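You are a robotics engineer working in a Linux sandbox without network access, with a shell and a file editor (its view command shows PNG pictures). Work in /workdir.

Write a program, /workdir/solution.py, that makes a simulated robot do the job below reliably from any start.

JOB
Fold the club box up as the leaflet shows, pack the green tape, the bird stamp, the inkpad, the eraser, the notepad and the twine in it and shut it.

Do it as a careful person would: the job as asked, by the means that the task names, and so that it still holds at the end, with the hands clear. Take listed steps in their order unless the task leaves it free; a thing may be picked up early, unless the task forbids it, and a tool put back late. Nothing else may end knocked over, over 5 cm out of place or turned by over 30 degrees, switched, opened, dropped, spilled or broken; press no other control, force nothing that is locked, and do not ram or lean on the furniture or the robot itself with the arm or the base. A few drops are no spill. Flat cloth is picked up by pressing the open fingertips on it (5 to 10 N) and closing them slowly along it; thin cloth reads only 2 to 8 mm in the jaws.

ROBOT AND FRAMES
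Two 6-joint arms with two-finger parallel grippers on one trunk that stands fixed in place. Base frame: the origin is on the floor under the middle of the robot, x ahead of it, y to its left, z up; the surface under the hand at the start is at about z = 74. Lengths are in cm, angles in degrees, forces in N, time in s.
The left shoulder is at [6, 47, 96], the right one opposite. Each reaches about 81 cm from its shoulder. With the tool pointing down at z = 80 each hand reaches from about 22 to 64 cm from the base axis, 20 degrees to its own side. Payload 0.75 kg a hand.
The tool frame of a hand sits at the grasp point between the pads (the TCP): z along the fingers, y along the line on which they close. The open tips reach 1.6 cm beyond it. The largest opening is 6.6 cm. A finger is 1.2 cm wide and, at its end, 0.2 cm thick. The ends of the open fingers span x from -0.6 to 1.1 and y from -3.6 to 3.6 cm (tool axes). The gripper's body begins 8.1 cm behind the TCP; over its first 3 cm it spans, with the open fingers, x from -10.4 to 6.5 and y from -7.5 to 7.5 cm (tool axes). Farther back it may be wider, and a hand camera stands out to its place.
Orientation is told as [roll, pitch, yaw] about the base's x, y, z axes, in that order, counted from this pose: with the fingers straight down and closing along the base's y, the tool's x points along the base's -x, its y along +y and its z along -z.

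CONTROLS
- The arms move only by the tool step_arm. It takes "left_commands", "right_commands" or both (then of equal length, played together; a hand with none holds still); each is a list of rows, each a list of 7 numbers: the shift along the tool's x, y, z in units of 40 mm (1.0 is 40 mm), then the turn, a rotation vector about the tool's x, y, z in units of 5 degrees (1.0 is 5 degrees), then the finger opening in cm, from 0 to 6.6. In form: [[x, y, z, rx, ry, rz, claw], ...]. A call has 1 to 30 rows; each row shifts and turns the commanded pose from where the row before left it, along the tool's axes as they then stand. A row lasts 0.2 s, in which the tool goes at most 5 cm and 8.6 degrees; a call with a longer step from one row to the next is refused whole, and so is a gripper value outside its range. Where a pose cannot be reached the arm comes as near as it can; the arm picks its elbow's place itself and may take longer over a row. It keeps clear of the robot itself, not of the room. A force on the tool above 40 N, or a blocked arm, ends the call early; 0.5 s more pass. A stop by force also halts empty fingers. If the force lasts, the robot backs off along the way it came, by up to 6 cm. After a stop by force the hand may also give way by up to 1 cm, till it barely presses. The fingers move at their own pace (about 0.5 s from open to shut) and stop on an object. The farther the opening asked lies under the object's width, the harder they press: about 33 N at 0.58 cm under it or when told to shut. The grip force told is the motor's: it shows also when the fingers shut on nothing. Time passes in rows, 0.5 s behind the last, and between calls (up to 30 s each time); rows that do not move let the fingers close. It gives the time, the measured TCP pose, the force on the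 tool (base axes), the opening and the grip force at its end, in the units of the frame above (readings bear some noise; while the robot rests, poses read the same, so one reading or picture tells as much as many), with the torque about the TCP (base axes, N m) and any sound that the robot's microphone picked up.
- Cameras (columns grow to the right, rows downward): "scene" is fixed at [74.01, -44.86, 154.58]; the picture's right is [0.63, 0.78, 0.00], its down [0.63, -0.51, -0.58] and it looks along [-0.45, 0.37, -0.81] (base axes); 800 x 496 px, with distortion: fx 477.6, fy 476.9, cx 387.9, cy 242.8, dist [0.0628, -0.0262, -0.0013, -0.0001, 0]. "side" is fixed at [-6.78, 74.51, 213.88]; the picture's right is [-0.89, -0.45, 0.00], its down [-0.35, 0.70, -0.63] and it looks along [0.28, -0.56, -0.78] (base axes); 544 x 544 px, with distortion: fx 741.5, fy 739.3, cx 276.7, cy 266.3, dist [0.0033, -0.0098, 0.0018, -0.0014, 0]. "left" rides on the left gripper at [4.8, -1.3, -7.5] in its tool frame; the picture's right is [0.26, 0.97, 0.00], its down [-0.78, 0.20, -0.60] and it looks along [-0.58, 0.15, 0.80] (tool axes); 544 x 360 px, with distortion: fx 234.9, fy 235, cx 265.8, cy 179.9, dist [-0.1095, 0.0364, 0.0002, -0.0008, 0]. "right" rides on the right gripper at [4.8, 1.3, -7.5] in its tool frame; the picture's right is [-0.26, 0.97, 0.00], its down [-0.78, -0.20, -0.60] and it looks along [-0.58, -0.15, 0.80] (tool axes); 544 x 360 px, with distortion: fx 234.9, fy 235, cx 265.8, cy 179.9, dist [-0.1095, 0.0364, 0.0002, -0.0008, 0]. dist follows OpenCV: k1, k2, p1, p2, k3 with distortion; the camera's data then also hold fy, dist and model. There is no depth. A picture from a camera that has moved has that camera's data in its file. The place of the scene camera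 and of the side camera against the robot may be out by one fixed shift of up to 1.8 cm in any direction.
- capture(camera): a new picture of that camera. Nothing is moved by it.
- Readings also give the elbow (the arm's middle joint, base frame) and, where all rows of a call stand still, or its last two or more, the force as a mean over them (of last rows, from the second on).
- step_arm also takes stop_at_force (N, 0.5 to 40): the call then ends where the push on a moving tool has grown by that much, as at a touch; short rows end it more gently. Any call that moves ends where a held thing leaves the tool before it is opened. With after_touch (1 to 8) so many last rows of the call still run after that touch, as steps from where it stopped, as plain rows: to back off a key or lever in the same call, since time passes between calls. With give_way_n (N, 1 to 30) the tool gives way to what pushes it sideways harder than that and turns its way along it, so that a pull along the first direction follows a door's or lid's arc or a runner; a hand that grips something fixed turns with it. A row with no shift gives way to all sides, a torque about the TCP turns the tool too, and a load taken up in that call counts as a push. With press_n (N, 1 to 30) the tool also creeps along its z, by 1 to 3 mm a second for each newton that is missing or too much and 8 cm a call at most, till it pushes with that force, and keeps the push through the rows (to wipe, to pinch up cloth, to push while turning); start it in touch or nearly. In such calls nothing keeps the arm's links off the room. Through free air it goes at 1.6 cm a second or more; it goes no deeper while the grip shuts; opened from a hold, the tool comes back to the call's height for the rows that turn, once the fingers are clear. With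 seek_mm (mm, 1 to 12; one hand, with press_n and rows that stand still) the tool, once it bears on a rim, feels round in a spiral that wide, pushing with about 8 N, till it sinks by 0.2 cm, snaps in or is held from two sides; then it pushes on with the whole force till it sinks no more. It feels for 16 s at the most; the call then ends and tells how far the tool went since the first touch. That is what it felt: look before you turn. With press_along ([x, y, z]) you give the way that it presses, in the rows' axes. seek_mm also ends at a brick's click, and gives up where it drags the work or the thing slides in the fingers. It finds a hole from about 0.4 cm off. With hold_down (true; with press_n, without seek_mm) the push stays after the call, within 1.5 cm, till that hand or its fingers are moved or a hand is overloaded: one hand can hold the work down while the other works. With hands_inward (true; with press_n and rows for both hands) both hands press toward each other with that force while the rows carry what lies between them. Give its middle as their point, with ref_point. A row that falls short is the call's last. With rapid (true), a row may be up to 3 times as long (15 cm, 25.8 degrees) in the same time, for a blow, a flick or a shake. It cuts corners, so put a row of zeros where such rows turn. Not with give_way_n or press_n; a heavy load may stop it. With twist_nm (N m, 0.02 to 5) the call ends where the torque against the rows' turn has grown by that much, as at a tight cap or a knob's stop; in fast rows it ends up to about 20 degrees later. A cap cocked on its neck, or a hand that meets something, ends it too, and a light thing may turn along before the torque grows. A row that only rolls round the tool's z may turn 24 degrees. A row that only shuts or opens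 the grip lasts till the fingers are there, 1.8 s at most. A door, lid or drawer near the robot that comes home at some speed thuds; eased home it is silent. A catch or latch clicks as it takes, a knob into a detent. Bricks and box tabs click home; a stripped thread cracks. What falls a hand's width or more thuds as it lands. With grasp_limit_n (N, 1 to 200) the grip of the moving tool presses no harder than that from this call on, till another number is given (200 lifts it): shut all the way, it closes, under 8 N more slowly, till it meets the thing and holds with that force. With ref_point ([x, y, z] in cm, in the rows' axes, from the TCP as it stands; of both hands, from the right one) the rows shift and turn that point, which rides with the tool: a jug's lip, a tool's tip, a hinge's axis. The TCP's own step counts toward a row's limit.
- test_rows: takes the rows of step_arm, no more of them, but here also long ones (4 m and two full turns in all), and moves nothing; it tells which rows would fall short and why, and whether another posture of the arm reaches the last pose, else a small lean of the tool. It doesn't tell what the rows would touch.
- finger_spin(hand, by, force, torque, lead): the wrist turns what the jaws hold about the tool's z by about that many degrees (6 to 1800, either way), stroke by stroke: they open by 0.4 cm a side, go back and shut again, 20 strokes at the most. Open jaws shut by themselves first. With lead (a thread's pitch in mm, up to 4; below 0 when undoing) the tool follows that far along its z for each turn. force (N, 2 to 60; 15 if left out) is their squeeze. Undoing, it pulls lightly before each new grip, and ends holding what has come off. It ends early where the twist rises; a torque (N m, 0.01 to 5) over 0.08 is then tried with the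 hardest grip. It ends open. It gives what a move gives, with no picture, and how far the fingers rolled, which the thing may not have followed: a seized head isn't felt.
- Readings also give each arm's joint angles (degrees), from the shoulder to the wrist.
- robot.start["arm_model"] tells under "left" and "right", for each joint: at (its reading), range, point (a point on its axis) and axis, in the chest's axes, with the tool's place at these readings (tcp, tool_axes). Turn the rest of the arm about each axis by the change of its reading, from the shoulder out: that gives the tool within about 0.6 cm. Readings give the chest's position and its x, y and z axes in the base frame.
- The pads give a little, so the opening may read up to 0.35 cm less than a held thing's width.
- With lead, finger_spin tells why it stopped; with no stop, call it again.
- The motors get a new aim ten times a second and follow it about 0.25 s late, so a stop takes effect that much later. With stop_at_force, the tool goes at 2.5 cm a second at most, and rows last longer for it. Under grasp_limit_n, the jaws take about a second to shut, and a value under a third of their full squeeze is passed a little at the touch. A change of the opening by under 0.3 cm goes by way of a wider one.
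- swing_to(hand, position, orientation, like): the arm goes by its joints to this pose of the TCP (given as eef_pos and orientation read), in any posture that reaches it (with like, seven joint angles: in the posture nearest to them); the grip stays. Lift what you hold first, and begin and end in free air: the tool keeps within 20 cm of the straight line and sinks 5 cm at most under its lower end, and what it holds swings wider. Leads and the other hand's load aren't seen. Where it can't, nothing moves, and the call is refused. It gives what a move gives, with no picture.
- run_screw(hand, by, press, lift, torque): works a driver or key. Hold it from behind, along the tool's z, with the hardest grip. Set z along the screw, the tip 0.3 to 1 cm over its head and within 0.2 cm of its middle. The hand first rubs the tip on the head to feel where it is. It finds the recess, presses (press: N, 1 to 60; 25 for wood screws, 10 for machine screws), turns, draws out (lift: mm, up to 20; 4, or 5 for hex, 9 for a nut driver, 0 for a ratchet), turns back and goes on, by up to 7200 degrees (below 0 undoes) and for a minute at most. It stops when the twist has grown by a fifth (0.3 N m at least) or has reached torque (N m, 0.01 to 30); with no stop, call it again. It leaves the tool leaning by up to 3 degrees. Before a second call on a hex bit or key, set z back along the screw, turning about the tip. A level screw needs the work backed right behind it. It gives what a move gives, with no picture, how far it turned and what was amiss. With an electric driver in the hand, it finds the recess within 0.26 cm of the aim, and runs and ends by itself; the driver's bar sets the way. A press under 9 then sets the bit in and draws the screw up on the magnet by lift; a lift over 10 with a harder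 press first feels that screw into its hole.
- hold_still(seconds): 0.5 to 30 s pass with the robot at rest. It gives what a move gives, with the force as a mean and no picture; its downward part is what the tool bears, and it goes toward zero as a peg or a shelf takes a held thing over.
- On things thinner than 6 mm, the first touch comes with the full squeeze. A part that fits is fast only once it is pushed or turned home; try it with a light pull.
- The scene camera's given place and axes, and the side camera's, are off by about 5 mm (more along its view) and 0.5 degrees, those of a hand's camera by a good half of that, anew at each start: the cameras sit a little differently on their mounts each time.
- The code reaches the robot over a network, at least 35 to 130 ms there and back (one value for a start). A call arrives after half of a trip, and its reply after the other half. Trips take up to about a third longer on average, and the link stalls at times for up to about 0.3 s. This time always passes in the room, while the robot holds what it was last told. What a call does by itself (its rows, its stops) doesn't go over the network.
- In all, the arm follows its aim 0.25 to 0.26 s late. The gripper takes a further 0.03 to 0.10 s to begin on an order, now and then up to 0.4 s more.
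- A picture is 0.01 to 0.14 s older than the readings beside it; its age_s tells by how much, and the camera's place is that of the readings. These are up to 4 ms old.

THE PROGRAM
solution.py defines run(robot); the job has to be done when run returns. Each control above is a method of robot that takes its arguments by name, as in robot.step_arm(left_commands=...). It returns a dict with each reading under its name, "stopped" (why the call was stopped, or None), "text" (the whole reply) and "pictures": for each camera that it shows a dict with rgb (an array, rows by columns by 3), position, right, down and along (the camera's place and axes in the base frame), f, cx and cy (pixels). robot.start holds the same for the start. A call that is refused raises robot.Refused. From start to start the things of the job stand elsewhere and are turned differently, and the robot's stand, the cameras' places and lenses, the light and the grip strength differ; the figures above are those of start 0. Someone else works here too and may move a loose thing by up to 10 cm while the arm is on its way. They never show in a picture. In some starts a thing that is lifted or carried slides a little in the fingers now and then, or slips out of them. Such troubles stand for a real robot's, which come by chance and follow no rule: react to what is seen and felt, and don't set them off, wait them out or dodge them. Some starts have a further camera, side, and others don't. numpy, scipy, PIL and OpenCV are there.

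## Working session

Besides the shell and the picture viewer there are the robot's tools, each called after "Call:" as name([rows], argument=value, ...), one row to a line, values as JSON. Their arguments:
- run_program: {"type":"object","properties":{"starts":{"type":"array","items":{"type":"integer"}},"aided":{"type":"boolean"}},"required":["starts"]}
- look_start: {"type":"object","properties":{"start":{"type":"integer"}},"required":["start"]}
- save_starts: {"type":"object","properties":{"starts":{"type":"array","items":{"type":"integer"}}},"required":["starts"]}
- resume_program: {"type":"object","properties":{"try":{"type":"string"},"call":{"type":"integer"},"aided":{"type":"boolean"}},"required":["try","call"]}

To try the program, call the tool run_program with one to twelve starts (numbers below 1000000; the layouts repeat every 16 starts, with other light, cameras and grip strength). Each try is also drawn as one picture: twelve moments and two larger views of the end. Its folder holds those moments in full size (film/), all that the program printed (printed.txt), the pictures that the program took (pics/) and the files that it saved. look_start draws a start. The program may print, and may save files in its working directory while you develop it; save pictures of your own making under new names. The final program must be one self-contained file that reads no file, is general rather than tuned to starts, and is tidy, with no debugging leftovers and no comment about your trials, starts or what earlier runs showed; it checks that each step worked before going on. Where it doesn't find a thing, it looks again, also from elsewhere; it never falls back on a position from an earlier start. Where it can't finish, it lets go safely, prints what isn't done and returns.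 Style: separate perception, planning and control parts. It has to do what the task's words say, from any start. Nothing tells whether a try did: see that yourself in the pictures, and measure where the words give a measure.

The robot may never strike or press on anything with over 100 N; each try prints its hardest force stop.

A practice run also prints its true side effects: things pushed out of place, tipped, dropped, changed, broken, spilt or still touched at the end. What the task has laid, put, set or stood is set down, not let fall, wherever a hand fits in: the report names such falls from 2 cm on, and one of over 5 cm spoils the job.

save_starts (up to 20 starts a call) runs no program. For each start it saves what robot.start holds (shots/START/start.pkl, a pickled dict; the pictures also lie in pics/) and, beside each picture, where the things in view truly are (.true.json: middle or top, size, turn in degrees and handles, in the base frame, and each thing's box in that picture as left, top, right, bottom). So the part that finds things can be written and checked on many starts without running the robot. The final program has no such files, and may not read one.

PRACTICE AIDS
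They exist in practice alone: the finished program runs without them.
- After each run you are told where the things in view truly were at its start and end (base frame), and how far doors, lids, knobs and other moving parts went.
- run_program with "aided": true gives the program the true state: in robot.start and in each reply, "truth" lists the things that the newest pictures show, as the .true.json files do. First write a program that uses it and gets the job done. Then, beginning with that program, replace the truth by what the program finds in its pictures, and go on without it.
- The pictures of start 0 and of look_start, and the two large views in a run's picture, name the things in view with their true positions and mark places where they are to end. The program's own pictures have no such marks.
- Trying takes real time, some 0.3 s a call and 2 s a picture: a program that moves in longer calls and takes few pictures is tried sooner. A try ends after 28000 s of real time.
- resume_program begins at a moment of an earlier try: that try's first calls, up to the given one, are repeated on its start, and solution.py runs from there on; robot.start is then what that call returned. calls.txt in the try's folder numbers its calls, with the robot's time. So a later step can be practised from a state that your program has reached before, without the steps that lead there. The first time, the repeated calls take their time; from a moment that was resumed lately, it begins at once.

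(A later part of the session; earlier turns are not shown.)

```bash
cd /workdir && cat lib/fold.py
```

```text
from motion import *
from shape import *

SIDE = {"left": 1, "right": -1}
TAG = {"left": "+", "right": "-"}
OTHER = {"left": "right", "right": "left"}
SET_SHARE = 0.6                   # the share of a held fold that stays in a crease


def aim(lean, azimuth, yaw):
    """Tool axes: turned by yaw about the vertical, then leant so that they point toward azimuth."""
    a = np.radians(azimuth)
    return turn([np.sin(a), -np.cos(a), 0], lean) @ turn(Z, yaw) @ TOOL_DOWN


def inward(hand, lean, yaw=0.0):
    """Tool axes that lean out to the hand's own side."""
    return aim(lean, -90 * SIDE[hand], yaw)


def by_finger(point, R, opening, side):
    """The pose that puts the tip of the finger on this side of the tool's y at a point."""
    return pose(point, R) @ pose((0, -side * opening / 2, 0))


def axes(x, z):
    return np.stack([x, np.cross(z, x), z], 1)


def flat_grasp(point, heading, facing):
    """A pose that pinches the flat blank: fingers pointing along heading, tool y up (facing 1) or down."""
    along = turn(Z, heading) @ X
    return pose((*point, CARD / 2), axes(np.cross(facing * Z, along), along))


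def set_angle(held):
    """The angle at which a crease comes to rest after it has been held at another."""
    return 0.635 * (held - 12)


def polar(radius, degrees):
    return vec(radius * np.cos(np.radians(degrees)), 0, radius * np.sin(np.radians(degrees)))


def steps(first, last, size):
    return np.linspace(first, last, int(np.ceil(abs(last - first) / size)) + 1)


class Folder:
    """The hand movements that fold the box."""
    WORK_POSE = pose((35.5, -6.0, TABLE), turn(Z, 3))
    REST = {"left": pose((32, 20, TABLE + 14), aim(25, -70, -60)), "right": pose((33, -32, TABLE + 14), aim(20, 70, 55))}

    def __init__(self, world, mover):
        self.world, self.mover = world, mover

    def on_box(self, point, R):
        return self.world.box @ pose(point, R)

    def note(self, *what):
        pass

    def travel(self, hand, target, grip=None, height=7.0):
        """Up, across and down to a pose."""
        start = self.mover.aimed(hand)
        if grip is not None and grip < self.mover.arms[hand].grip - 1:
            self.mover.set_grip(hand, grip)
        level = max(TABLE + height, min(start[2, 3], target[2, 3]))
        way = [pose((*T[:2, 3], max(level, T[2, 3])), T[:3, :3]) for T in (start, target)]
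        self.mover.place(hand, [T for T, end in zip(way, (start, target)) if T[2, 3] > end[2, 3] + 0.2] + [target], grip)

    def rest(self, hand):
        self.mover.arms[hand].push = None
        start = self.mover.aimed(hand)
        if start[2, 3] < TABLE + 8:
            self.mover.move(hand, pose((*start[:2, 3], TABLE + 8), start[:3, :3]), free=True)
        self.mover.swing(hand, self.REST[hand], OPEN)

    def pin(self, hand, point, R, force=16.0, opening=SHUT, height=7.0, level=CARD):
        """Hold the card down on the table with the fingertips."""
        lowest = apply(pose(R=R), hand_points(opening))[:, 2].min()
        at = self.on_box((*point, level - lowest), R)
        self.travel(hand, pose(0.8 * Z) @ at, opening, height)
        self.mover.move(hand, at, speed=3)
        self.mover.press(hand, -force * Z)

    def slide(self, hand, target, point=(2.0, 0.0)):
        """Slide the box to a pose, by pressing on its floor with both fingertips."""
        start = self.world.box
        change = to_rotvec(target[:3, :3] @ start[:3, :3].T)[2]
        R = start[:3, :3].T @ aim(12, -55 * SIDE[hand], -55 * SIDE[hand] - change / 2)
        self.pin(hand, point, R, 9.0, OPEN)
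        held = inverse(start) @ self.mover.aimed(hand)
        self.mover.move(hand, target @ held, speed=5, spin=20)
        moved = self.mover.tip(hand) @ inverse(held)
        self.world.x[:2], self.world.x[5] = moved[:2, 3], self.world.x[5] + change
        self.mover.arms[hand].push = None
        self.mover.move(hand, pose(6 * Z) @ self.mover.aimed(hand), free=True)
        self.world.loosen(0.6, 3.0)

    def pinch_up(self, hand, name, along, width, lean=0.0, squeeze=11.0, force=22.0, tilt=16.0):
        """Start a flat flap: one fingertip holds its parent down while the other lifts its edge."""
        mover, arm = self.mover, self.mover.arms[hand]
        crease = self.world.frames()[PANELS[name][0]] @ crease_frame(name) @ pose((0, along, 0))
        inner = -1 if crease[:3, 0] @ vec(-0.3, 1, 0) > 0 else 1

        def at(degrees, opening, x, lift=0.0):
            R = turn(-Y, degrees) @ turn(X, -toward * lean) @ turn(Z, 90 * inner) @ TOOL_DOWN
            return crease @ by_finger((x, 0, CARD / 2 + lift + 0.4 * np.sin(np.radians(lean))), R, opening, inner)
        toward = np.sign(crease[:3, 1] @ (self.world.kinematics[hand].shoulder - crease[:3, 3]))
        x = width + 0.35 - OPEN
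        self.travel(hand, at(-2.2, OPEN, x, 0.8), OPEN)
        mover.move(hand, at(-2.2, OPEN, x), speed=3)
        mover.press(hand, -force * Z)
        self.note(hand, "pressed")
        mover.follow({hand: [arm.aim] * 5}, {hand: SHUT}, grasp_limit_n=squeeze)
        self.note(hand, "squeezed")
        opening = arm.width
        x = apply(inverse(crease) @ mover.tip(hand), (0, inner * opening / 2, 0))[0]
        mover.move(hand, [at(a, opening - 0.15 * (a / 17) ** 2, x) for a in steps(0, tilt, 2.4)], spin=12)
        mover.wait(1.5)
        self.note(hand, "lifted")
        held = arm.width > opening - 0.5
        arm.push = None
        mover.move(hand, at(tilt, arm.width, x, 0.5))
        mover.move(hand, at(0, OPEN, x, 5), OPEN, free=True, grasp_limit_n=200)
        return held

    def pushed(self, hand, name, sides=(1, -1)):
        """The angle to which the fingers now push a panel, by the arm's readings."""
        arm = self.mover.arms[hand]
        T = inverse(self.world.frames()[PANELS[name][0]]) @ self.mover.tip(hand)
        return max(pushed_angle(name, apply(T, finger_points(arm.width, side)), 100) for side in sides)

    def sweep_way(self, hand, name, along, width, skew=0.0, lean=42.0, opening=4.0):
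        """The poses in which a fingertip lies behind a flap, by the flap's angle.

        With a skew, the finger comes in from the flap's end, which then lies at along."""
        crease = self.world.frames()[PANELS[name][0]] @ crease_frame(name) @ pose((0, along, 0))
        outward = turn(Z, skew) @ X
        R = crease[:3, :3] @ turn(Z, skew + 180) @ aim(lean, 0, 90 * SIDE[hand])

        def at(degrees, out=0.0, lift=0.0):
            inset = np.sin(np.radians(skew)) * np.interp(degrees, (5, 40), (1.3, 2.2))
            radius = width - (np.interp(degrees, (30, 90), (1.4, 1.0)) if skew else np.interp(degrees, (3, 30), (0.55, 0.8)))
            point = polar(radius, degrees) - inset * Y + out * outward + lift * Z
            point[2] += np.interp(degrees, (120, 170), (0, 0.3))
            return by_finger(apply(crease, point), R, opening, SIDE[hand])
        return at

    def slip_under(self, hand, at, out=1.25, opening=4.0):
        self.travel(hand, at(2, out + 0.45, 0.7), opening, 6)
        self.mover.move(hand, [at(2, out), at(2.4, 0.1)], speed=3)
        self.note(hand, "under")

    def sweep(self, hand, name, at, goal, first=2):
        """Fold a flap right over with the finger that lies under it, and hold it there."""
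        mover = self.mover
        mover.move(hand, [at(a) for a in steps(first, goal, 9)[1:]], speed=4)
        more = np.clip(goal - self.pushed(hand, name), 0, 6)
        self.note(hand, "over", self.pushed(hand, name))
        mover.move(hand, at(goal + more), speed=3)
        mover.wait(5)
        self.note(hand, "held", self.pushed(hand, name))
        mover.move(hand, [at(a) for a in steps(goal, 0.5 * goal, 12)[1:]] + [at(0.4 * goal, 2.0, 2.5)], speed=6)
        self.world.expect(name, set_angle(goal), 6)

    def fold_ear(self, hand, end, goal=149.0, radius=3.5, height=2.3):
        """Pinch an ear from above, turn it right in about its crease, hold it and bring it back to square."""
        mover, s = self.mover, SIDE[hand]
        name = ("front ear" if end < 0 else "back ear") + TAG[hand]
        angles = self.world.angles
        grasp = pose((end * (EAR_X + radius), s * (HALF_Y + height), CARD / 2), axes(-end * X, -s * Y))

        def at(degrees, back=0.0):
            return panel_frames(self.world.box, {**angles, name: degrees})[name] @ grasp @ pose((0, 0, -back))
        first = angles[name]
        self.travel(hand, at(first, 3.5), 3.0, 9)
        mover.place(hand, at(first), speed=6)
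        mover.set_grip(hand, SHUT)
        self.note(hand, "pinched")
        for part in np.array_split(steps(first, goal, 7.5)[1:], 3):
            mover.move(hand, [at(a) for a in part])
            self.note(hand, "turned", part[-1])
        mover.wait(5)
        self.note(hand, "held")
        mover.move(hand, [at(a) for a in steps(goal, SET_SHARE * goal, 7.5)[1:]])
        mover.set_grip(hand, 2.0)
        self.note(hand, "opened")
        mover.move(hand, at(SET_SHARE * goal, 5), free=True)
        self.world.expect(name, SET_SHARE * goal, 6)

    def play(self, hand, keys, speed, **options):
        """Move through poses, each with its finger opening."""
        poses, openings, last = [], [], (self.mover.aimed(hand), self.mover.arms[hand].grip)
        for target, opening in keys:
            distance, angle = gap(last[0], target)
            count = int(np.ceil(max(distance / speed, angle / 35, abs(opening - last[1]) / 6, 0.01) / 0.2))
            for t in np.arange(1, count + 1) / count:
                poses.append(blend(last[0], target, t))
                openings.append(last[1] + t * (opening - last[1]))
            last = target, opening
        self.mover.follow({hand: self.mover.joint_path(hand, poses)}, {hand: openings}, **options)

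    def pin_floor(self, hand, x=0.0, force=16.0):
        self.pin(hand, (x, 2.2 * SIDE[hand]), inward(hand, 28), force)

    def on_side(self, hand, x, height=2.3):
        """The pose that pinches the hand's own side wall from above."""
        s = SIDE[hand]
        return self.world.frames()["side" + TAG[hand]] @ pose((x, s * (HALF_Y + height), CARD / 2), axes(-X, -s * Y))

    def pinch(self, hand, grasp, opening=3.0, back=3.5, height=9.0):
        self.travel(hand, grasp @ pose((0, 0, -back)), opening, height)
        self.mover.place(hand, grasp, speed=6)
        self.mover.set_grip(hand, SHUT)
        self.note(hand, "pinched")

    def let_go(self, hand, opening=2.0, back=5.0):
        self.mover.set_grip(hand, opening)
        self.mover.move(hand, self.mover.aimed(hand) @ pose((0, 0, -back)), free=True)

    def on_panel(self, name, grasp, box=None, **angles):
        """Where a pose, given in the flat blank, is carried by its panel."""
        return self.world.frames_at(self.world.box if box is None else box, {**self.world.angles, **angles})[name] @ grasp

    def raise_front(self, tip=33.0):
        """Tip the box up by a back ear, pinch the inner wall at its end, turn the front wall up and start its top."""
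        mover, box = self.mover, self.world.box
        ear = flat_grasp((EAR_X + 3.4, HALF_Y + 2.2), -113, 1)
        wall = flat_grasp((-13.5, 7.4), -95, -1)
        boxes = [box @ about(vec(0, -HALF_Y - 0.2, 0), X, a) for a in steps(0, tip, 6)]

        def fold(*keys):
            for first, last in zip(keys, keys[1:]):
                count = int(abs(sum(last) - sum(first)) / 6) + 2
                way = [dict(zip(("front", "top", "inner"), key)) for key in np.linspace(first, last, count)[1:]]
                mover.move("left", [self.on_panel("inner", wall, **angles) for angles in way])
                for name, angle in way[-1].items():
                    self.world.expect(name, angle, 7)
                self.note("left", *last)
        self.pinch("right", self.on_panel("back ear+", ear))
        mover.move("right", [self.on_panel("back ear+", ear, b) for b in boxes], spin=20)
        self.world.put(boxes[-1])
        self.note("right", "tipped")
        self.pinch("left", self.on_panel("inner", wall), 5.0, 4.5)
        fold((0, 0, 0), (45, 10, 10), (96, 12, 8), (96, 35, 3), (92, 62, 0))
        mover.wait(5)
        self.note("left", "held")
        fold((92, 62, 0), (52, 30, 0))
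        self.let_go("left", 3.0, 6.0)
        self.note("left", "out")
        mover.move("right", [self.on_panel("back ear+", ear, b) for b in boxes[::-1]], spin=20)
        self.world.put(box)
        self.let_go("right")
        self.note("right", "down")

    def roll_over(self, along=-5.0, lean=14):
        """Push the inner wall over the front ears and down, then press the double wall shut between the jaws."""
        def at(front, top, inner, off=0.0):
            heading = front + top + inner
            radius = np.interp(heading, (200, 245), (3.3, 3.9))
            frame = panel_frames(np.eye(4), {"front": front, "top": top, "inner": inner})["inner"]
            point = apply(frame, (-HALF_X - WALL - WALL_TOP - radius, along, -off))
            point += (-0.3 * max(0, np.sin(np.radians(heading))), 0, 0.47 * np.sin(np.radians(lean)))
            opening = np.interp(heading, (120, 165), (0, 1)) * max(0, point[0] + 6.6)
            R = turn(-Y, np.interp(heading, (100, 160), (7, 0))) @ inward("right", lean, 90)
            return self.world.box @ by_finger(point, R, opening, -1), opening
        first = [self.world.angles[name] for name in ("front", "top", "inner")]
        self.pin("left", (8.5, 1.0), inward("left", 30), 18)
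        self.travel("right", at(*first, 1.8)[0], SHUT, 12)
        self.play("right", [at(*first, 0.6), at(66, 42, 4, 0.3)], 4)
        for key in ((80, 58, 8), (84, 78, 12), (86, 88, 25), (87, 92, 40), (88, 94, 52), (89, 94, 62)):
            self.play("right", [at(*key)], 3)
            self.note("right", *key)
        self.mover.insist("right", *at(89, 94, 62), force=16)
        self.note("right", "low")

    def tray_grasp(self, hand, tipped):
        """A pinch on the hand's own side wall, with the tray tipped back about the back wall's crease."""
        point = apply(about(vec(HALF_X, 0, CARD / 2), Y, tipped), (0.3, SIDE[hand] * (HALF_Y + 0.05), 3.6))
        return self.on_box(point, turn(Y, 0.58 * tipped - 10) @ TOOL_DOWN) @ pose((0, 0, 0.7))

    def carry_tray(self, hand, target):
        """Slide the box along the table by the side wall that the hand holds."""
        self.world.put(target)
        self.mover.move(hand, self.tray_grasp(hand, 0), speed=6, spin=15)
        self.world.loosen(0.4, 3.0)
        self.note(hand, "carried")

    def tip_tray(self, hand, first, last):
        self.mover.move(hand, [self.tray_grasp(hand, a) for a in steps(first, last, 6)[1:]], speed=5)
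        self.note(hand, "tipped", last)

    def raise_back(self, goal=98.0):
        """Fold the back wall square to the floor, by standing the tray on it. The right hand keeps hold."""
        self.pin("left", (18.2, 3.0), aim(33, -94, 0), 22)
        self.world.lying = "back"
        self.tip_tray("right", 0, 50)
        self.world.expect("back", 50, 5)
        self.tip_tray("right", 50, goal)
        self.world.expect("back", 90, 5)
        self.mover.wait(5)
        self.tip_tray("right", goal, 44)
        self.world.expect("back", 44, 7)

    def fold_flap(self, goal=140.0):
        """Lift the lid by tipping the tray, put a finger under its flap, pin the lid and fold the flap over."""
        grasp, box = self.tray_grasp("left", self.world.angles["back"]), self.world.box

        def lifted(degrees):
            return about(apply(box, (HALF_X, 0, 0)), box[:3, 1], -degrees) @ grasp
        way = self.sweep_way("right", "flap", -7.5, 3.7, -70)
        self.travel("right", way(2, 3.0, 6), 4.0)
        self.pinch("left", grasp, height=13)
        self.mover.move("left", [lifted(6), lifted(12)], speed=4, spin=15)
        self.note("left", "lifted")
        self.slip_under("right", way, 2.4)
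        self.mover.move("left", [lifted(6), lifted(1)], speed=4, spin=15)
        self.let_go("left", 3.0)
        self.note("left", "off")
        self.pin("left", (14.2, 3.0), inward("left", 28), 22, height=13)
        self.note("left", "pinned")
        self.world.expect("flap", 14, 6)
        self.look("scene", "left", "right")
        self.sweep("right", "flap", self.sweep_way("right", "flap", -7.5, 3.7, -70), goal, 14)

    def fold_wing(self, hand, goal=151.0):
        name, along = "wing" + TAG[hand], -SIDE[hand] * 16.3
        self.pinch_up(hand, name, along, 3.76, 16)
        self.travel(hand, self.on_box((16, SIDE[hand] * 17, 7), inward(hand, 42)))
        self.pin(OTHER[hand], (14.5, -SIDE[hand] * 3.5), inward(OTHER[hand], 25))
        way = self.sweep_way(hand, name, along, 3.76)
        self.slip_under(hand, way)
        self.sweep(hand, name, way, goal)

    def set_down(self, hand):
        """Tip the tray forward onto its floor again, and keep hold of it."""
        first = self.world.angles["back"]
        self.pinch(hand, self.tray_grasp(hand, first))
        self.tip_tray(hand, first, -4)
        self.world.lying = "floor"
        self.world.expect("back", first, 8)

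    def against(self, name, point, R, off=0.0, **angles):
        """The pose in which the shut fingers touch a panel's outer face, their tip behind a point of it."""
        frame = self.on_panel(name, np.eye(4), **angles)
        local = pose((*point, 0), frame[:3, :3].T @ self.world.box[:3, :3] @ R)
        fingers = apply(local, np.vstack([finger_points(SHUT, side) for side in (1, -1)]))
        local[2, 3] -= fingers[inside(OUTLINES[name], fingers), 2].max() + off
        return frame @ local

    def astride(self, total, slant, flap=None, opening=5.0, off=0.0, behind=2.8):
        """The right hand's pose and opening with one fingertip on the lid and the other before its flap.

        The jaws' line slants against the lid; with a flap angle, the opening is that which folds the flap so far."""
        if flap is not None:
            opening = behind * np.sin(np.radians(flap)) / np.sin(np.radians(flap - slant))
        lid = panel_frames(np.eye(4), {"back": min(total, 90), "lid": max(total - 90, 0)})["lid"]
        point = apply(lid, (HALF_X + WALL + LID + CARD / 2 - behind, -1.0, -off))
        R = turn(Y, 180 - total - slant) @ inward("right", 42, 90)
        return self.world.box @ by_finger(point - 0.48 * R[:, 0], R, opening, -1), opening

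    def close_lid(self):
        mover, first, flap = self.mover, self.world.angles["back"], self.world.angles["flap"]
        stop = [self.against("front", (-HALF_X - 3.0, -1.0), aim(52, -48, -48), off) for off in (1.2, 0.05)]
        self.travel("left", stop[0], SHUT)
        mover.place("left", stop[1], speed=3)
        self.note("left", "stop")
        slant = 105 - first
        start, opening = self.astride(first, slant, off=0.8, opening=6.0)
        self.travel("right", start @ pose((0, 0, -4)), opening, 14)
        mover.place("right", start, speed=6)
        self.note("right", "ready")
        keys = [(first, slant, None, 6.0), (62, 44, None, 5.6), (80, 0.36 * flap, flap), (100, 0.36 * flap, flap), (120, 0.36 * flap, flap),
                (140, 34, flap), (152, 38, 112), (158, 38, 114), (164, 36, 114), (168, 10, None, 4.5), (174, -3, None, 4.5), (181, -12, None, 4.5)]
        for last, key in zip(keys[:1] + keys, keys):
            way = [self.astride(*key)]
            if key[0] - last[0] > 10:
                way.insert(0, self.astride((key[0] + last[0]) / 2, (key[1] + last[1]) / 2, None, (way[0][1] + mover.arms["right"].grip) / 2))
            self.play("right", way, 4)
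            self.world.expect("back", min(key[0], 90), 5)
            self.world.expect("lid", max(key[0] - 90, 0), 5)
            self.world.expect("flap", key[2] or (flap if key[0] < 90 else 95), 5)
            self.note("right", key[0])
        mover.press("right", -12 * Z)
        mover.wait(6)
        self.note("right", "pressed")
        mover.arms["right"].push = None
        mover.move("right", pose(Z) @ way[-1][0], speed=2)
        self.note("right", "eased")
        mover.move("right", pose(5 * Z) @ way[-1][0], speed=3)
        self.note("right", "off")
        mover.move("left", stop[0], speed=3)
```

```bash
cd /workdir && cat lib/motion.py lib/shape.py lib/world.py
```

```text
import re
from world import *

# ---------------------------------------------------------------------------------------------
# Control
# ---------------------------------------------------------------------------------------------
OPEN, SHUT = 6.6, 0.0


class Trouble(Exception):
    """A step could not be done as planned."""


class Arm:
    """One arm's command, and how far each of its soft joints trails that command."""
    FRICTION = vec(0.18, 1.15, 0.55, 0.15, 0.35, 0.3)
    SAG = vec(-0.03, -0.5, 0.05, 0.3, -0.2, -0.1)
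    STIFFNESS = vec(270, 530, 480, 140, 160, 30)      # N cm per degree
    push = load = None

    def __init__(self, hand, kinematics, reading):
        self.hand, self.kinematics = hand, kinematics
        self.grip = reading[hand + "_gripper_width"]
        self.lag = np.stack([self.SAG, self.FRICTION], 1)
        self.lag_covariance = np.array([np.diag([0.3, 0.25 * f]) ** 2 for f in self.FRICTION])
        self.read(reading)
        self.aim = self.q.copy()
        self.sense = np.zeros(6)
        self.command = self.q + self.SAG * [0, 0.6, 0, 0, 0, 0]

    def read(self, reading):
        rough = np.array(reading[self.hand + "_joint angles"])[Kinematics.MOVING]
        exact = self.kinematics.solve(tool_pose(reading, self.hand), rough)
        self.q = rough if exact is None or np.abs(exact - rough).max() > 0.6 else exact
        self.width = reading[self.hand + "_gripper_width"]
        self.force = vec(*reading[self.hand + "_force"])

    def learn(self, before, settled):
        """Update the joints' sag and friction from a move through free air."""
        travel = np.abs(self.q - before)
        for i in range(6):
            self.lag_covariance[i, 0, 0] += (0.004 * travel.sum() * (0.2, 1, 1, 1.5, 1.5, 1)[i]) ** 2 + 0.01 ** 2
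            if settled[i]:
                h, P = vec(1, self.sense[i]), self.lag_covariance[i]
                gain = P @ h / (h @ P @ h + 0.04 ** 2)
                self.lag[i] += gain * (self.command[i] - self.q[i] - h @ self.lag[i])
                self.lag_covariance[i] = P - np.outer(gain, h @ P)
        self.lag[:, 1] = np.clip(self.lag[:, 1], 0.4 * self.FRICTION, 1.8 * self.FRICTION)

    def commands(self, aims):
        """Joint commands that make the soft joints follow these aims, and the run since each reversal."""
        commands, sense, run = [], self.sense.copy(), np.zeros(6)
        last = self.aim + (0 if self.load is None else self.load)
        for aim in aims:
            self.load = np.zeros(6)
            if self.push is not None:
                self.load = np.degrees(self.kinematics.jacobian(aim)[1][:3]).T @ self.push / self.STIFFNESS
            aim = aim + self.load
            step = aim - last
            new = np.where(np.abs(step) > 0.015, np.sign(step), sense)
            if not commands and np.abs((new - sense) * self.lag[:, 1]).max() > 0.2:
                commands.append(last + self.lag[:, 0] + 0.85 * new * self.lag[:, 1])
            run = np.where(new == sense, run, 0) + np.abs(step)
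            sense, last = new, aim
            commands.append(aim + self.lag[:, 0] + sense * self.lag[:, 1])
        return commands, sense, run


class Mover:
    """Moves the fingertips along true poses, through step_arm."""
    ROW_SHIFT, ROW_TURN = 4.9, 8.4
    carrying = False
    POSTURE = {"left": (50, 25, 100, 0, 60, 0), "right": (30, 25, 100, 0, 60, 0)}

    def __init__(self, robot, world, reading):
        self.robot, self.world, self.reading = robot, world, reading
        self.arms = {h: Arm(h, world.kinematics[h], reading) for h in HANDS}

    def tip(self, hand):
        return self.world.tip(hand, self.arms[hand].q)

    def aimed(self, hand):
        return self.world.tip(hand, self.arms[hand].aim)

    def joint_path(self, hand, poses):
        q, path = self.arms[hand].aim, []
        for target in poses:
            q = self.world.joints_for(hand, target, q)
            if q is None:
                raise Trouble(f"the {hand} hand cannot reach {np.round(target[:3, 3], 1)}")
            path.append(q)
        return path

    def line(self, hand, targets, speed=15.0, spin=38.0):
        """Poses along straight lines through the targets, one for each row (speed in cm/s, spin in deg/s)."""
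        poses, last = [], self.aimed(hand)
        for target in targets:
            distance, angle = gap(last, target)
            count = max(1, int(np.ceil(max(distance / speed, angle / spin) / 0.2 - 1e-6)))
            poses += [blend(last, target, (i + 1) / count) for i in range(count)]
            last = target
        return poses

    def follow(self, paths, grips=None, free=False, **options):
        """Play joint paths, given for one hand or both, together."""
        grips = grips or {}
        plans = {}
        for hand, path in paths.items():
            arm = self.arms[hand]
            commands, sense, run = arm.commands(path)
            plans[hand] = (commands, sense, run, arm.q.copy())
        length = max(len(plan[0]) for plan in plans.values())
        tracks = {h: [self.arms[h].command] + plan[0] + [plan[0][-1]] * (length - len(plan[0])) for h, plan in plans.items()}
        openings = {}
        for hand in paths:
            given = list(np.atleast_1d(grips.get(hand, self.arms[hand].grip)))
            lead = len(plans[hand][0]) - len(paths[hand]) if len(given) > 1 else 0
            openings[hand] = (given[:1] * lead + given + given[-1:] * length)[:length]
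        self._play(tracks, openings, options)
        for hand, (commands, sense, run, before) in plans.items():
            arm = self.arms[hand]
            arm.command, arm.aim, arm.sense, arm.grip = commands[-1], paths[hand][-1], sense, openings[hand][-1]
            if free:
                arm.learn(before, (run > 0.1) & (np.abs(arm.q - before) > 0.08))
                arm.aim = arm.q.copy()

    def _rows(self, tracks, openings):
        """The rows for step_arm, and for each the step of the tracks that it belongs to."""
        poses = {h: [self.arms[h].kinematics.forward(q)[0] for q in track] for h, track in tracks.items()}
        rows, owners = {h: [] for h in tracks}, []
        for i in range(len(next(iter(openings.values())))):
            gaps = np.array([gap(p[i], p[i + 1]) for p in poses.values()])
            parts = max(1, int(np.ceil((gaps / [self.ROW_SHIFT, self.ROW_TURN]).max())))
            owners += [i] * parts
            for hand, p in poses.items():
                for k in range(parts):
                    step = inverse(blend(p[i], p[i + 1], k / parts)) @ blend(p[i], p[i + 1], (k + 1) / parts)
                    rows[hand].append([*map(float, step[:3, 3] / 4), *map(float, to_rotvec(step[:3, :3]) / 5),
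                                       float(np.clip(openings[hand][i], SHUT, OPEN))])
        return rows, owners

    def _play(self, tracks, openings, options, retries=3):
        """Send the rows. Card that merely slips from between open jaws does not end the move."""
        rows, owners = self._rows(tracks, openings)
        for first in range(0, len(owners), 30):
            reply = self.robot.step_arm(**{h + "_commands": r[first:first + 30] for h, r in rows.items()}, **options)
            self._take(reply)
            why = reply["stopped"] or next((key for key in reply if "out of reach" in key), None)
            if not why:
                continue
            for hand in tracks:
                arm = self.arms[hand]
                arm.command, arm.aim, arm.sense, arm.load = arm.q.copy(), arm.q.copy(), np.zeros(6), None
            row = re.search(r"row (\d+)", why)
            if "left the tool" not in why or not retries or self.carrying:
                raise Trouble(why)
            step = owners[min(len(owners) - 1, first + (int(row.group(1)) - 1 if row else 0))]
            return self._play({h: [self.arms[h].q] + track[step + 1:] for h, track in tracks.items()},
                              {h: o[step:] for h, o in openings.items()}, options, retries - 1)

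    def move(self, hand, targets, grip=None, speed=15.0, spin=38.0, free=False, **options):
        targets = [targets] if np.ndim(targets) == 2 else targets
        path = self.joint_path(hand, self.line(hand, targets, speed, spin))
        self.follow({hand: path}, None if grip is None else {hand: grip}, free, **options)

    def swing(self, hand, target, grip=None):
        """Move through free air along a straight line in joint space."""
        start = self.arms[hand].aim
        end = self.world.joints_for(hand, target, vec(*self.POSTURE[hand]))
        if end is None:
            raise Trouble(f"the {hand} hand cannot reach {np.round(target[:3, 3], 1)}")
        distance, angle = gap(self.aimed(hand), target)
        count = int(max(distance / 3.5, angle / 7.5, np.abs(end - start).max() / 12)) + 2
        self.follow({hand: list(np.linspace(start, end, count)[1:])}, None if grip is None else {hand: grip}, True)

    def place(self, hand, targets, grip=None, speed=15.0, within=0.1):
        """Move through free air and correct till the fingertips are there."""
        self.move(hand, targets, grip, speed, free=True)
        target = targets if np.ndim(targets) == 2 else targets[-1]
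        for _ in range(2):
            if gap(self.tip(hand), target)[0] > within:
                self.move(hand, target, free=True)

    def insist(self, hand, target, grip=None, within=0.15, force=22.0, speed=3.0):
        """Move against card, and aim beyond the pose by what the soft joints fall short."""
        beyond = target.copy()
        for _ in range(4):
            self.move(hand, beyond, grip, speed)
            short = target[:3, 3] - self.tip(hand)[:3, 3]
            if np.linalg.norm(short) < within or np.linalg.norm(self.arms[hand].force) > force:
                break
            beyond[:3, 3] += short * min(1.0, 0.5 / np.linalg.norm(short))

    def press(self, hand, force, **options):
        """Push with this force from now on, through the give of the joints."""
        self.arms[hand].push = force
        self.follow({hand: [self.arms[hand].aim]}, **options)

    def wait(self, seconds):
        self._take(self.robot.hold_still(seconds=seconds))

    def _take(self, reading):
        self.reading = reading
        for arm in self.arms.values():
            arm.read(reading)

    def set_grip(self, hand, opening, **options):
        self.follow({hand: [self.arms[hand].aim] * 2}, {hand: opening}, **options)

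    def picture(self, camera):
        picture = Picture(camera, self.robot.capture(camera=camera)["pictures"][camera])
        self.world.attach(picture, self.arms[camera].q if camera in HANDS else None)
        return picture
from card import *

# ---------------------------------------------------------------------------------------------
# The gripper's shape, in the tip frame (origin between the fingertips, z along the fingers)
# ---------------------------------------------------------------------------------------------
FINGER_LENGTH = 7.0
BODY = [((-3.1, -7.5, -12.6), (2.9, 7.5, -9.6)), ((2.9, -3.0, -11.1), (5.9, 3.0, -9.0)),
        ((-11.2, -2.7, -15.6), (-3.1, 2.7, -11.1)), ((-3.5, -3.3, -23.0), (3.0, 3.3, -12.6))]


def block_points(low, high, step):
    axes = [np.linspace(a, b, int((b - a) / step) + 2) for a, b in zip(low, high)]
    points = np.stack(np.meshgrid(*axes), -1).reshape(-1, 3)
    return points[((points == low) | (points == high)).any(1)]


def finger_surface(step):
    """Points on the finger on the +y side when the jaws are shut."""
    rows = []
    for back in np.arange(0, FINGER_LENGTH, step):
        low, high = vec(-0.47 - 0.356 * back, 0.097 * back), vec(0.48 + 0.203 * back, min(0.28 + 0.426 * back, 2.7))
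        rows.append(np.c_[block_points_2d(low, high, step * (1 + 0.4 * back)), ])
        rows[-1] = np.c_[rows[-1], np.full(len(rows[-1]), -back)]
    return np.vstack(rows)


def block_points_2d(low, high, step):
    axes = [np.linspace(a, b, int((b - a) / step) + 2) for a, b in zip(low, high)]
    points = np.stack(np.meshgrid(*axes), -1).reshape(-1, 2)
    return points[((points == low) | (points == high)).any(1)]


FINGER = finger_surface(0.1)
CARRIAGE = block_points((-2.9, 0.3, -9.6), (2.3, 2.7, -FINGER_LENGTH), 0.8)
BODY_POINTS = np.vstack([block_points(low, high, 0.9) for low, high in BODY])


def finger_points(opening, side, points=FINGER):
    return (points + [0, opening / 2, 0]) * [1, side, 1]


def hand_points(opening):
    finger = np.vstack([FINGER[::5], CARRIAGE])
    return np.vstack([finger_points(opening, 1, finger), finger_points(opening, -1, finger), BODY_POINTS])


def outline_distance(outline, points):
    """How far points (x, y) lie outside an outline."""
    a = outline[:, :2]
    d = np.roll(a, -1, 0) - a
    offset = points[:, None, :2] - a
    t = np.clip((offset * d).sum(2) / ((d * d).sum(1) + 1e-9), 0, 1)
    return np.linalg.norm(offset - t[..., None] * d, axis=2).min(1) * ~inside(outline, points)


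def panel_distance(name, frame, points):
    local = apply(inverse(frame), points)
    return np.hypot(outline_distance(OUTLINES[name], local), np.maximum(np.abs(local[:, 2] - CARD / 2) - CARD / 2, 0))


def crease_frame(name):
    """A crease in the flat blank: x out along its panel, z up; folding turns x toward z."""
    _, point, axis, _ = PANELS[name]
    out = np.cross(Z, axis)
    return pose(vec(*point, CARD / 2), np.stack([out, np.cross(Z, out), Z], 1))


def pushed_angle(name, points, near):
    """The angle to which points, given in the frame of the parent panel, push a panel from behind."""
    crease = crease_frame(name)
    x, y, z = apply(inverse(crease), points).T
    radius = np.hypot(x, z)
    angle = near + wrap(np.degrees(np.arctan2(z, x) + np.arcsin(np.minimum(CARD / 2 / radius, 1))) - near)
    touching = inside(OUTLINES[name], apply(crease, np.c_[radius, y, 0 * y]))
    return angle[touching].max() if touching.any() else -np.inf
from vision import *
from kin import *

HANDS = ("left", "right")


class World:
    """What is known of the box, its creases and the errors of arms and cameras, with covariance."""
    BOX, ANGLES = slice(0, 6), slice(6, 20)
    ERRORS = {"left": slice(20, 38), "right": slice(38, 56), "scene": slice(56, 62), "side": slice(62, 68)}
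    ARM_SPREAD = [1.0, 1.0, 1.0, 3.0, 2.0, 3.5] + [0.25] * 3 + [0.3] * 3 + [0.06] * 3 + [0.35] * 3
    CAMERA_SPREAD = [1.1] * 3 + [0.5] * 3
    lying = "floor"
    PICTURE_SPREAD = vec(0.04, 0.04, 0.04, 0.12, 0.12, 0.12)

    def __init__(self, start):
        chest = vec(*start["chest position"])
        self.kinematics = {h: Kinematics(start["arm_model"][h], chest) for h in HANDS}
        self.x = np.zeros(68)
        self.x[2] = TABLE
        spread = [2, 2, 0.01, 0.03, 0.03, 5] + [0.05] * len(HINGES) + 2 * self.ARM_SPREAD + 2 * self.CAMERA_SPREAD
        self.P = np.diag(np.square(spread, dtype=float))
        self.mount, self.shift = {}, {}

    def set_mount(self, hand, picture, reading):
        self.mount[hand] = inverse(tool_pose(reading, hand) @ TIP) @ picture.stated
        self.shift[hand], quality = mount_shift(picture, self.mount[hand], reading[hand + "_gripper_width"])
        return quality

    @property
    def box(self):
        return self.box_pose(self.x)

    @staticmethod
    def box_pose(x):
        return pose(x[:3], turn(Z, x[5]) @ turn(Y, x[4]) @ turn(X, x[3]))

    @property
    def angles(self):
        return dict(zip(HINGES, self.x[self.ANGLES]))

    def frames(self, x=None):
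        x = self.x if x is None else x
        return self.frames_at(self.box_pose(x), dict(zip(HINGES, x[self.ANGLES])))

    def frames_at(self, box, angles):
        """The panels' frames; box is the pose of the panel that lies on the table."""
        return panel_frames(box @ inverse(panel_frames(np.eye(4), angles)[self.lying]), angles)

    def expect(self, name, angle, spread):
        """Forget a crease's angle and expect another."""
        i = 6 + HINGES.index(name)
        self.x[i] = angle
        self.P[i, :] = self.P[:, i] = 0
        self.P[i, i] = spread ** 2

    def put(self, box):
        """Note that the box has been moved to a pose."""
        self.x[:3] = box[:3, 3]
        self.x[3:6] = Rot.from_matrix(box[:3, :3]).as_euler("xyz", degrees=True)

    def loosen(self, shift=0.0, yaw=0.0, angles=None):
        """Allow for the box and its creases having moved."""
        for i, spread in ((0, shift), (1, shift), (5, yaw)):
            self.P[i, i] += spread ** 2
        for name, spread in (angles or {}).items():
            self.P[(6 + HINGES.index(name),) * 2] += spread ** 2

    def _corrections(self, hand, x):
        e = x[self.ERRORS[hand]]
        middle = vec(35, 0, TABLE)
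        R = from_rotvec(e[9:12])
        return e[:6], pose(e[6:9] + middle - R @ middle, R), TIP @ pose(e[12:15], from_rotvec(e[15:18]))

    def tip(self, hand, q, x=None):
        """The true pose of the fingertips at these joint readings."""
        offsets, before, after = self._corrections(hand, self.x if x is None else x)
        return before @ self.kinematics[hand].forward(q + offsets)[0] @ after

    def joints_for(self, hand, tip, q):
        """The joint readings at which the fingertips truly have this pose; None if out of reach."""
        offsets, before, after = self._corrections(hand, self.x)
        solved = self.kinematics[hand].solve(inverse(before) @ tip @ inverse(after), q + offsets)
        return None if solved is None else solved - offsets

    def attach(self, picture, q=None):
        """Note the arm's posture in a hand camera's picture."""
        if picture.camera in HANDS:
            stated_tool = picture.stated @ inverse(TIP @ self.mount[picture.camera])
            solved = self.kinematics[picture.camera].solve(stated_tool, q)
            picture.q = q if solved is None else solved

    def camera_pose(self, picture, x=None):
        x = self.x if x is None else x
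        name = picture.camera
        if name in HANDS:
            return self.tip(name, picture.q, x) @ pose(self.shift[name]) @ self.mount[name]
        e = x[self.ERRORS[name]]
        return pose(picture.stated[:3, 3] + e[:3], from_rotvec(e[3:]) @ picture.stated[:3, :3])

    @staticmethod
    def _twists(function, x, indices):
        """Spatial velocity of a pose per unit of each of these state entries."""
        back, twists = inverse(function(x)), []
        for i in indices:
            moved = x.copy()
            moved[i] += 1e-3
            D = (function(moved) @ back - np.eye(4)) / 1e-3
            twists.append([*D[:3, 3], D[2, 1], D[0, 2], D[1, 0]])
        return np.array(twists)

    def _linearise(self, picture, x, own):
        """The seen edges of a picture, and how they shift with the state and the picture's own error."""
        def camera(state, error=own):
            return self.camera_pose(picture, state) @ pose(error[:3], from_rotvec(error[3:]))
        frames = self.frames(x)
        edges = Edges(picture, camera(x), frames)
        wrench = np.hstack([edges.gradient, np.cross(edges.points, edges.gradient)])
        J = np.zeros((len(wrench), len(x)))
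        J[:, :6] = wrench @ self._twists(self.box_pose, x, range(6)).T
        for i, name in enumerate(HINGES):
            parent, point, axis, _ = PANELS[name]
            w = np.radians(frames[parent][:3, :3] @ axis)
            twist = np.r_[np.cross(apply(frames[parent], vec(*point, CARD / 2)), w), w]
            J[:, 6 + i] = (wrench @ twist) * (np.isin(edges.panel, CARRIED[name]) - float(name == self.lying))
        errors = self.ERRORS[picture.camera]
        J[:, errors] = -wrench @ self._twists(camera, x, range(errors.start, errors.stop)).T
        return edges, J, -wrench @ self._twists(lambda error: camera(x, error), own, range(6)).T

    def update(self, pictures, start=None):
        """Fit the state to the box's edges in these pictures. Returns the share of edges found."""
        size, count = len(self.x), len(pictures)
        prior = np.r_[self.x, np.zeros(6 * count)]
        covariance = np.zeros((len(prior),) * 2)
        covariance[:size, :size] = self.P
        covariance[size:, size:] = np.diag(np.tile(self.PICTURE_SPREAD ** 2, count))
        information = np.linalg.inv(covariance)
        state = prior.copy()
        if start is not None:
            state[:size] = start
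        for limit in (40, 28, 20, 14, 9, 6, 4, 3, 2.5, 2.5):
            rows, misses, scales, report = [], [], [], []
            for k, picture in enumerate(pictures):
                own = slice(size + 6 * k, size + 6 * k + 6)
                edges, J_state, J_own = self._linearise(picture, state[:size], state[own])
                J = np.zeros((len(J_state), len(state)))
                J[:, :size], J[:, own] = J_state, J_own
                reach = np.clip(2.5 * np.sqrt(((J @ covariance) * J).sum(1)), 2.5, limit)
                offsets = np.arange(-limit, limit + 0.01, 0.5)
                strength, visible = edges.strengths(picture, offsets)
                score = np.minimum(strength, 2 + 0.2 * strength) * np.exp(-0.7 * (offsets / reach[:, None]) ** 2)
                score[:, 1:-1] *= (strength[:, 1:-1] >= strength[:, :-2]) & (strength[:, 1:-1] >= strength[:, 2:])
                score *= (np.abs(offsets) <= reach[:, None]) & (strength > 1)
                best = score[:, 1:-1].argmax(1) + 1
                row = np.arange(len(best))
                a, b, c = (strength[row, best + d] for d in (-1, 0, 1))
                miss = offsets[best] + 0.25 * np.clip((a - c) / (a - 2 * b + c - 1e-9), -1, 1)
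                found = score[row, best] > 0
                weight = np.where(edges.silhouette, 1.0, 0.6)[found] / 1.3
                rows.append(J[found] * weight[:, None])
                misses.append(miss[found] * weight)
                scales.append(np.maximum(0.7, reach[found] / 4) * weight)
                edges.visible, edges.found = visible[:, len(offsets) // 2], found & (np.abs(miss) < 1.5)
                report.append(edges)
            J, miss, scale = np.vstack(rows), np.concatenate(misses), np.concatenate(scales)
            step = np.zeros(len(state))
            for _ in range(6):
                weight = 1 / (1 + ((miss - J @ step) / scale) ** 2) / np.maximum(1, scale)
                H = information + J.T @ (J * weight[:, None])
                step = np.linalg.solve(H, J.T @ (weight * miss) + information @ (prior - state))
            state += step
        self.x, self.P = state[:size], np.linalg.inv(H)[:size, :size]
        self.P = (self.P + self.P.T) / 2
        self.edges = report
        return sum(e.found.sum() for e in report) / max(1, sum((e.visible | e.found).sum() for e in report))
```

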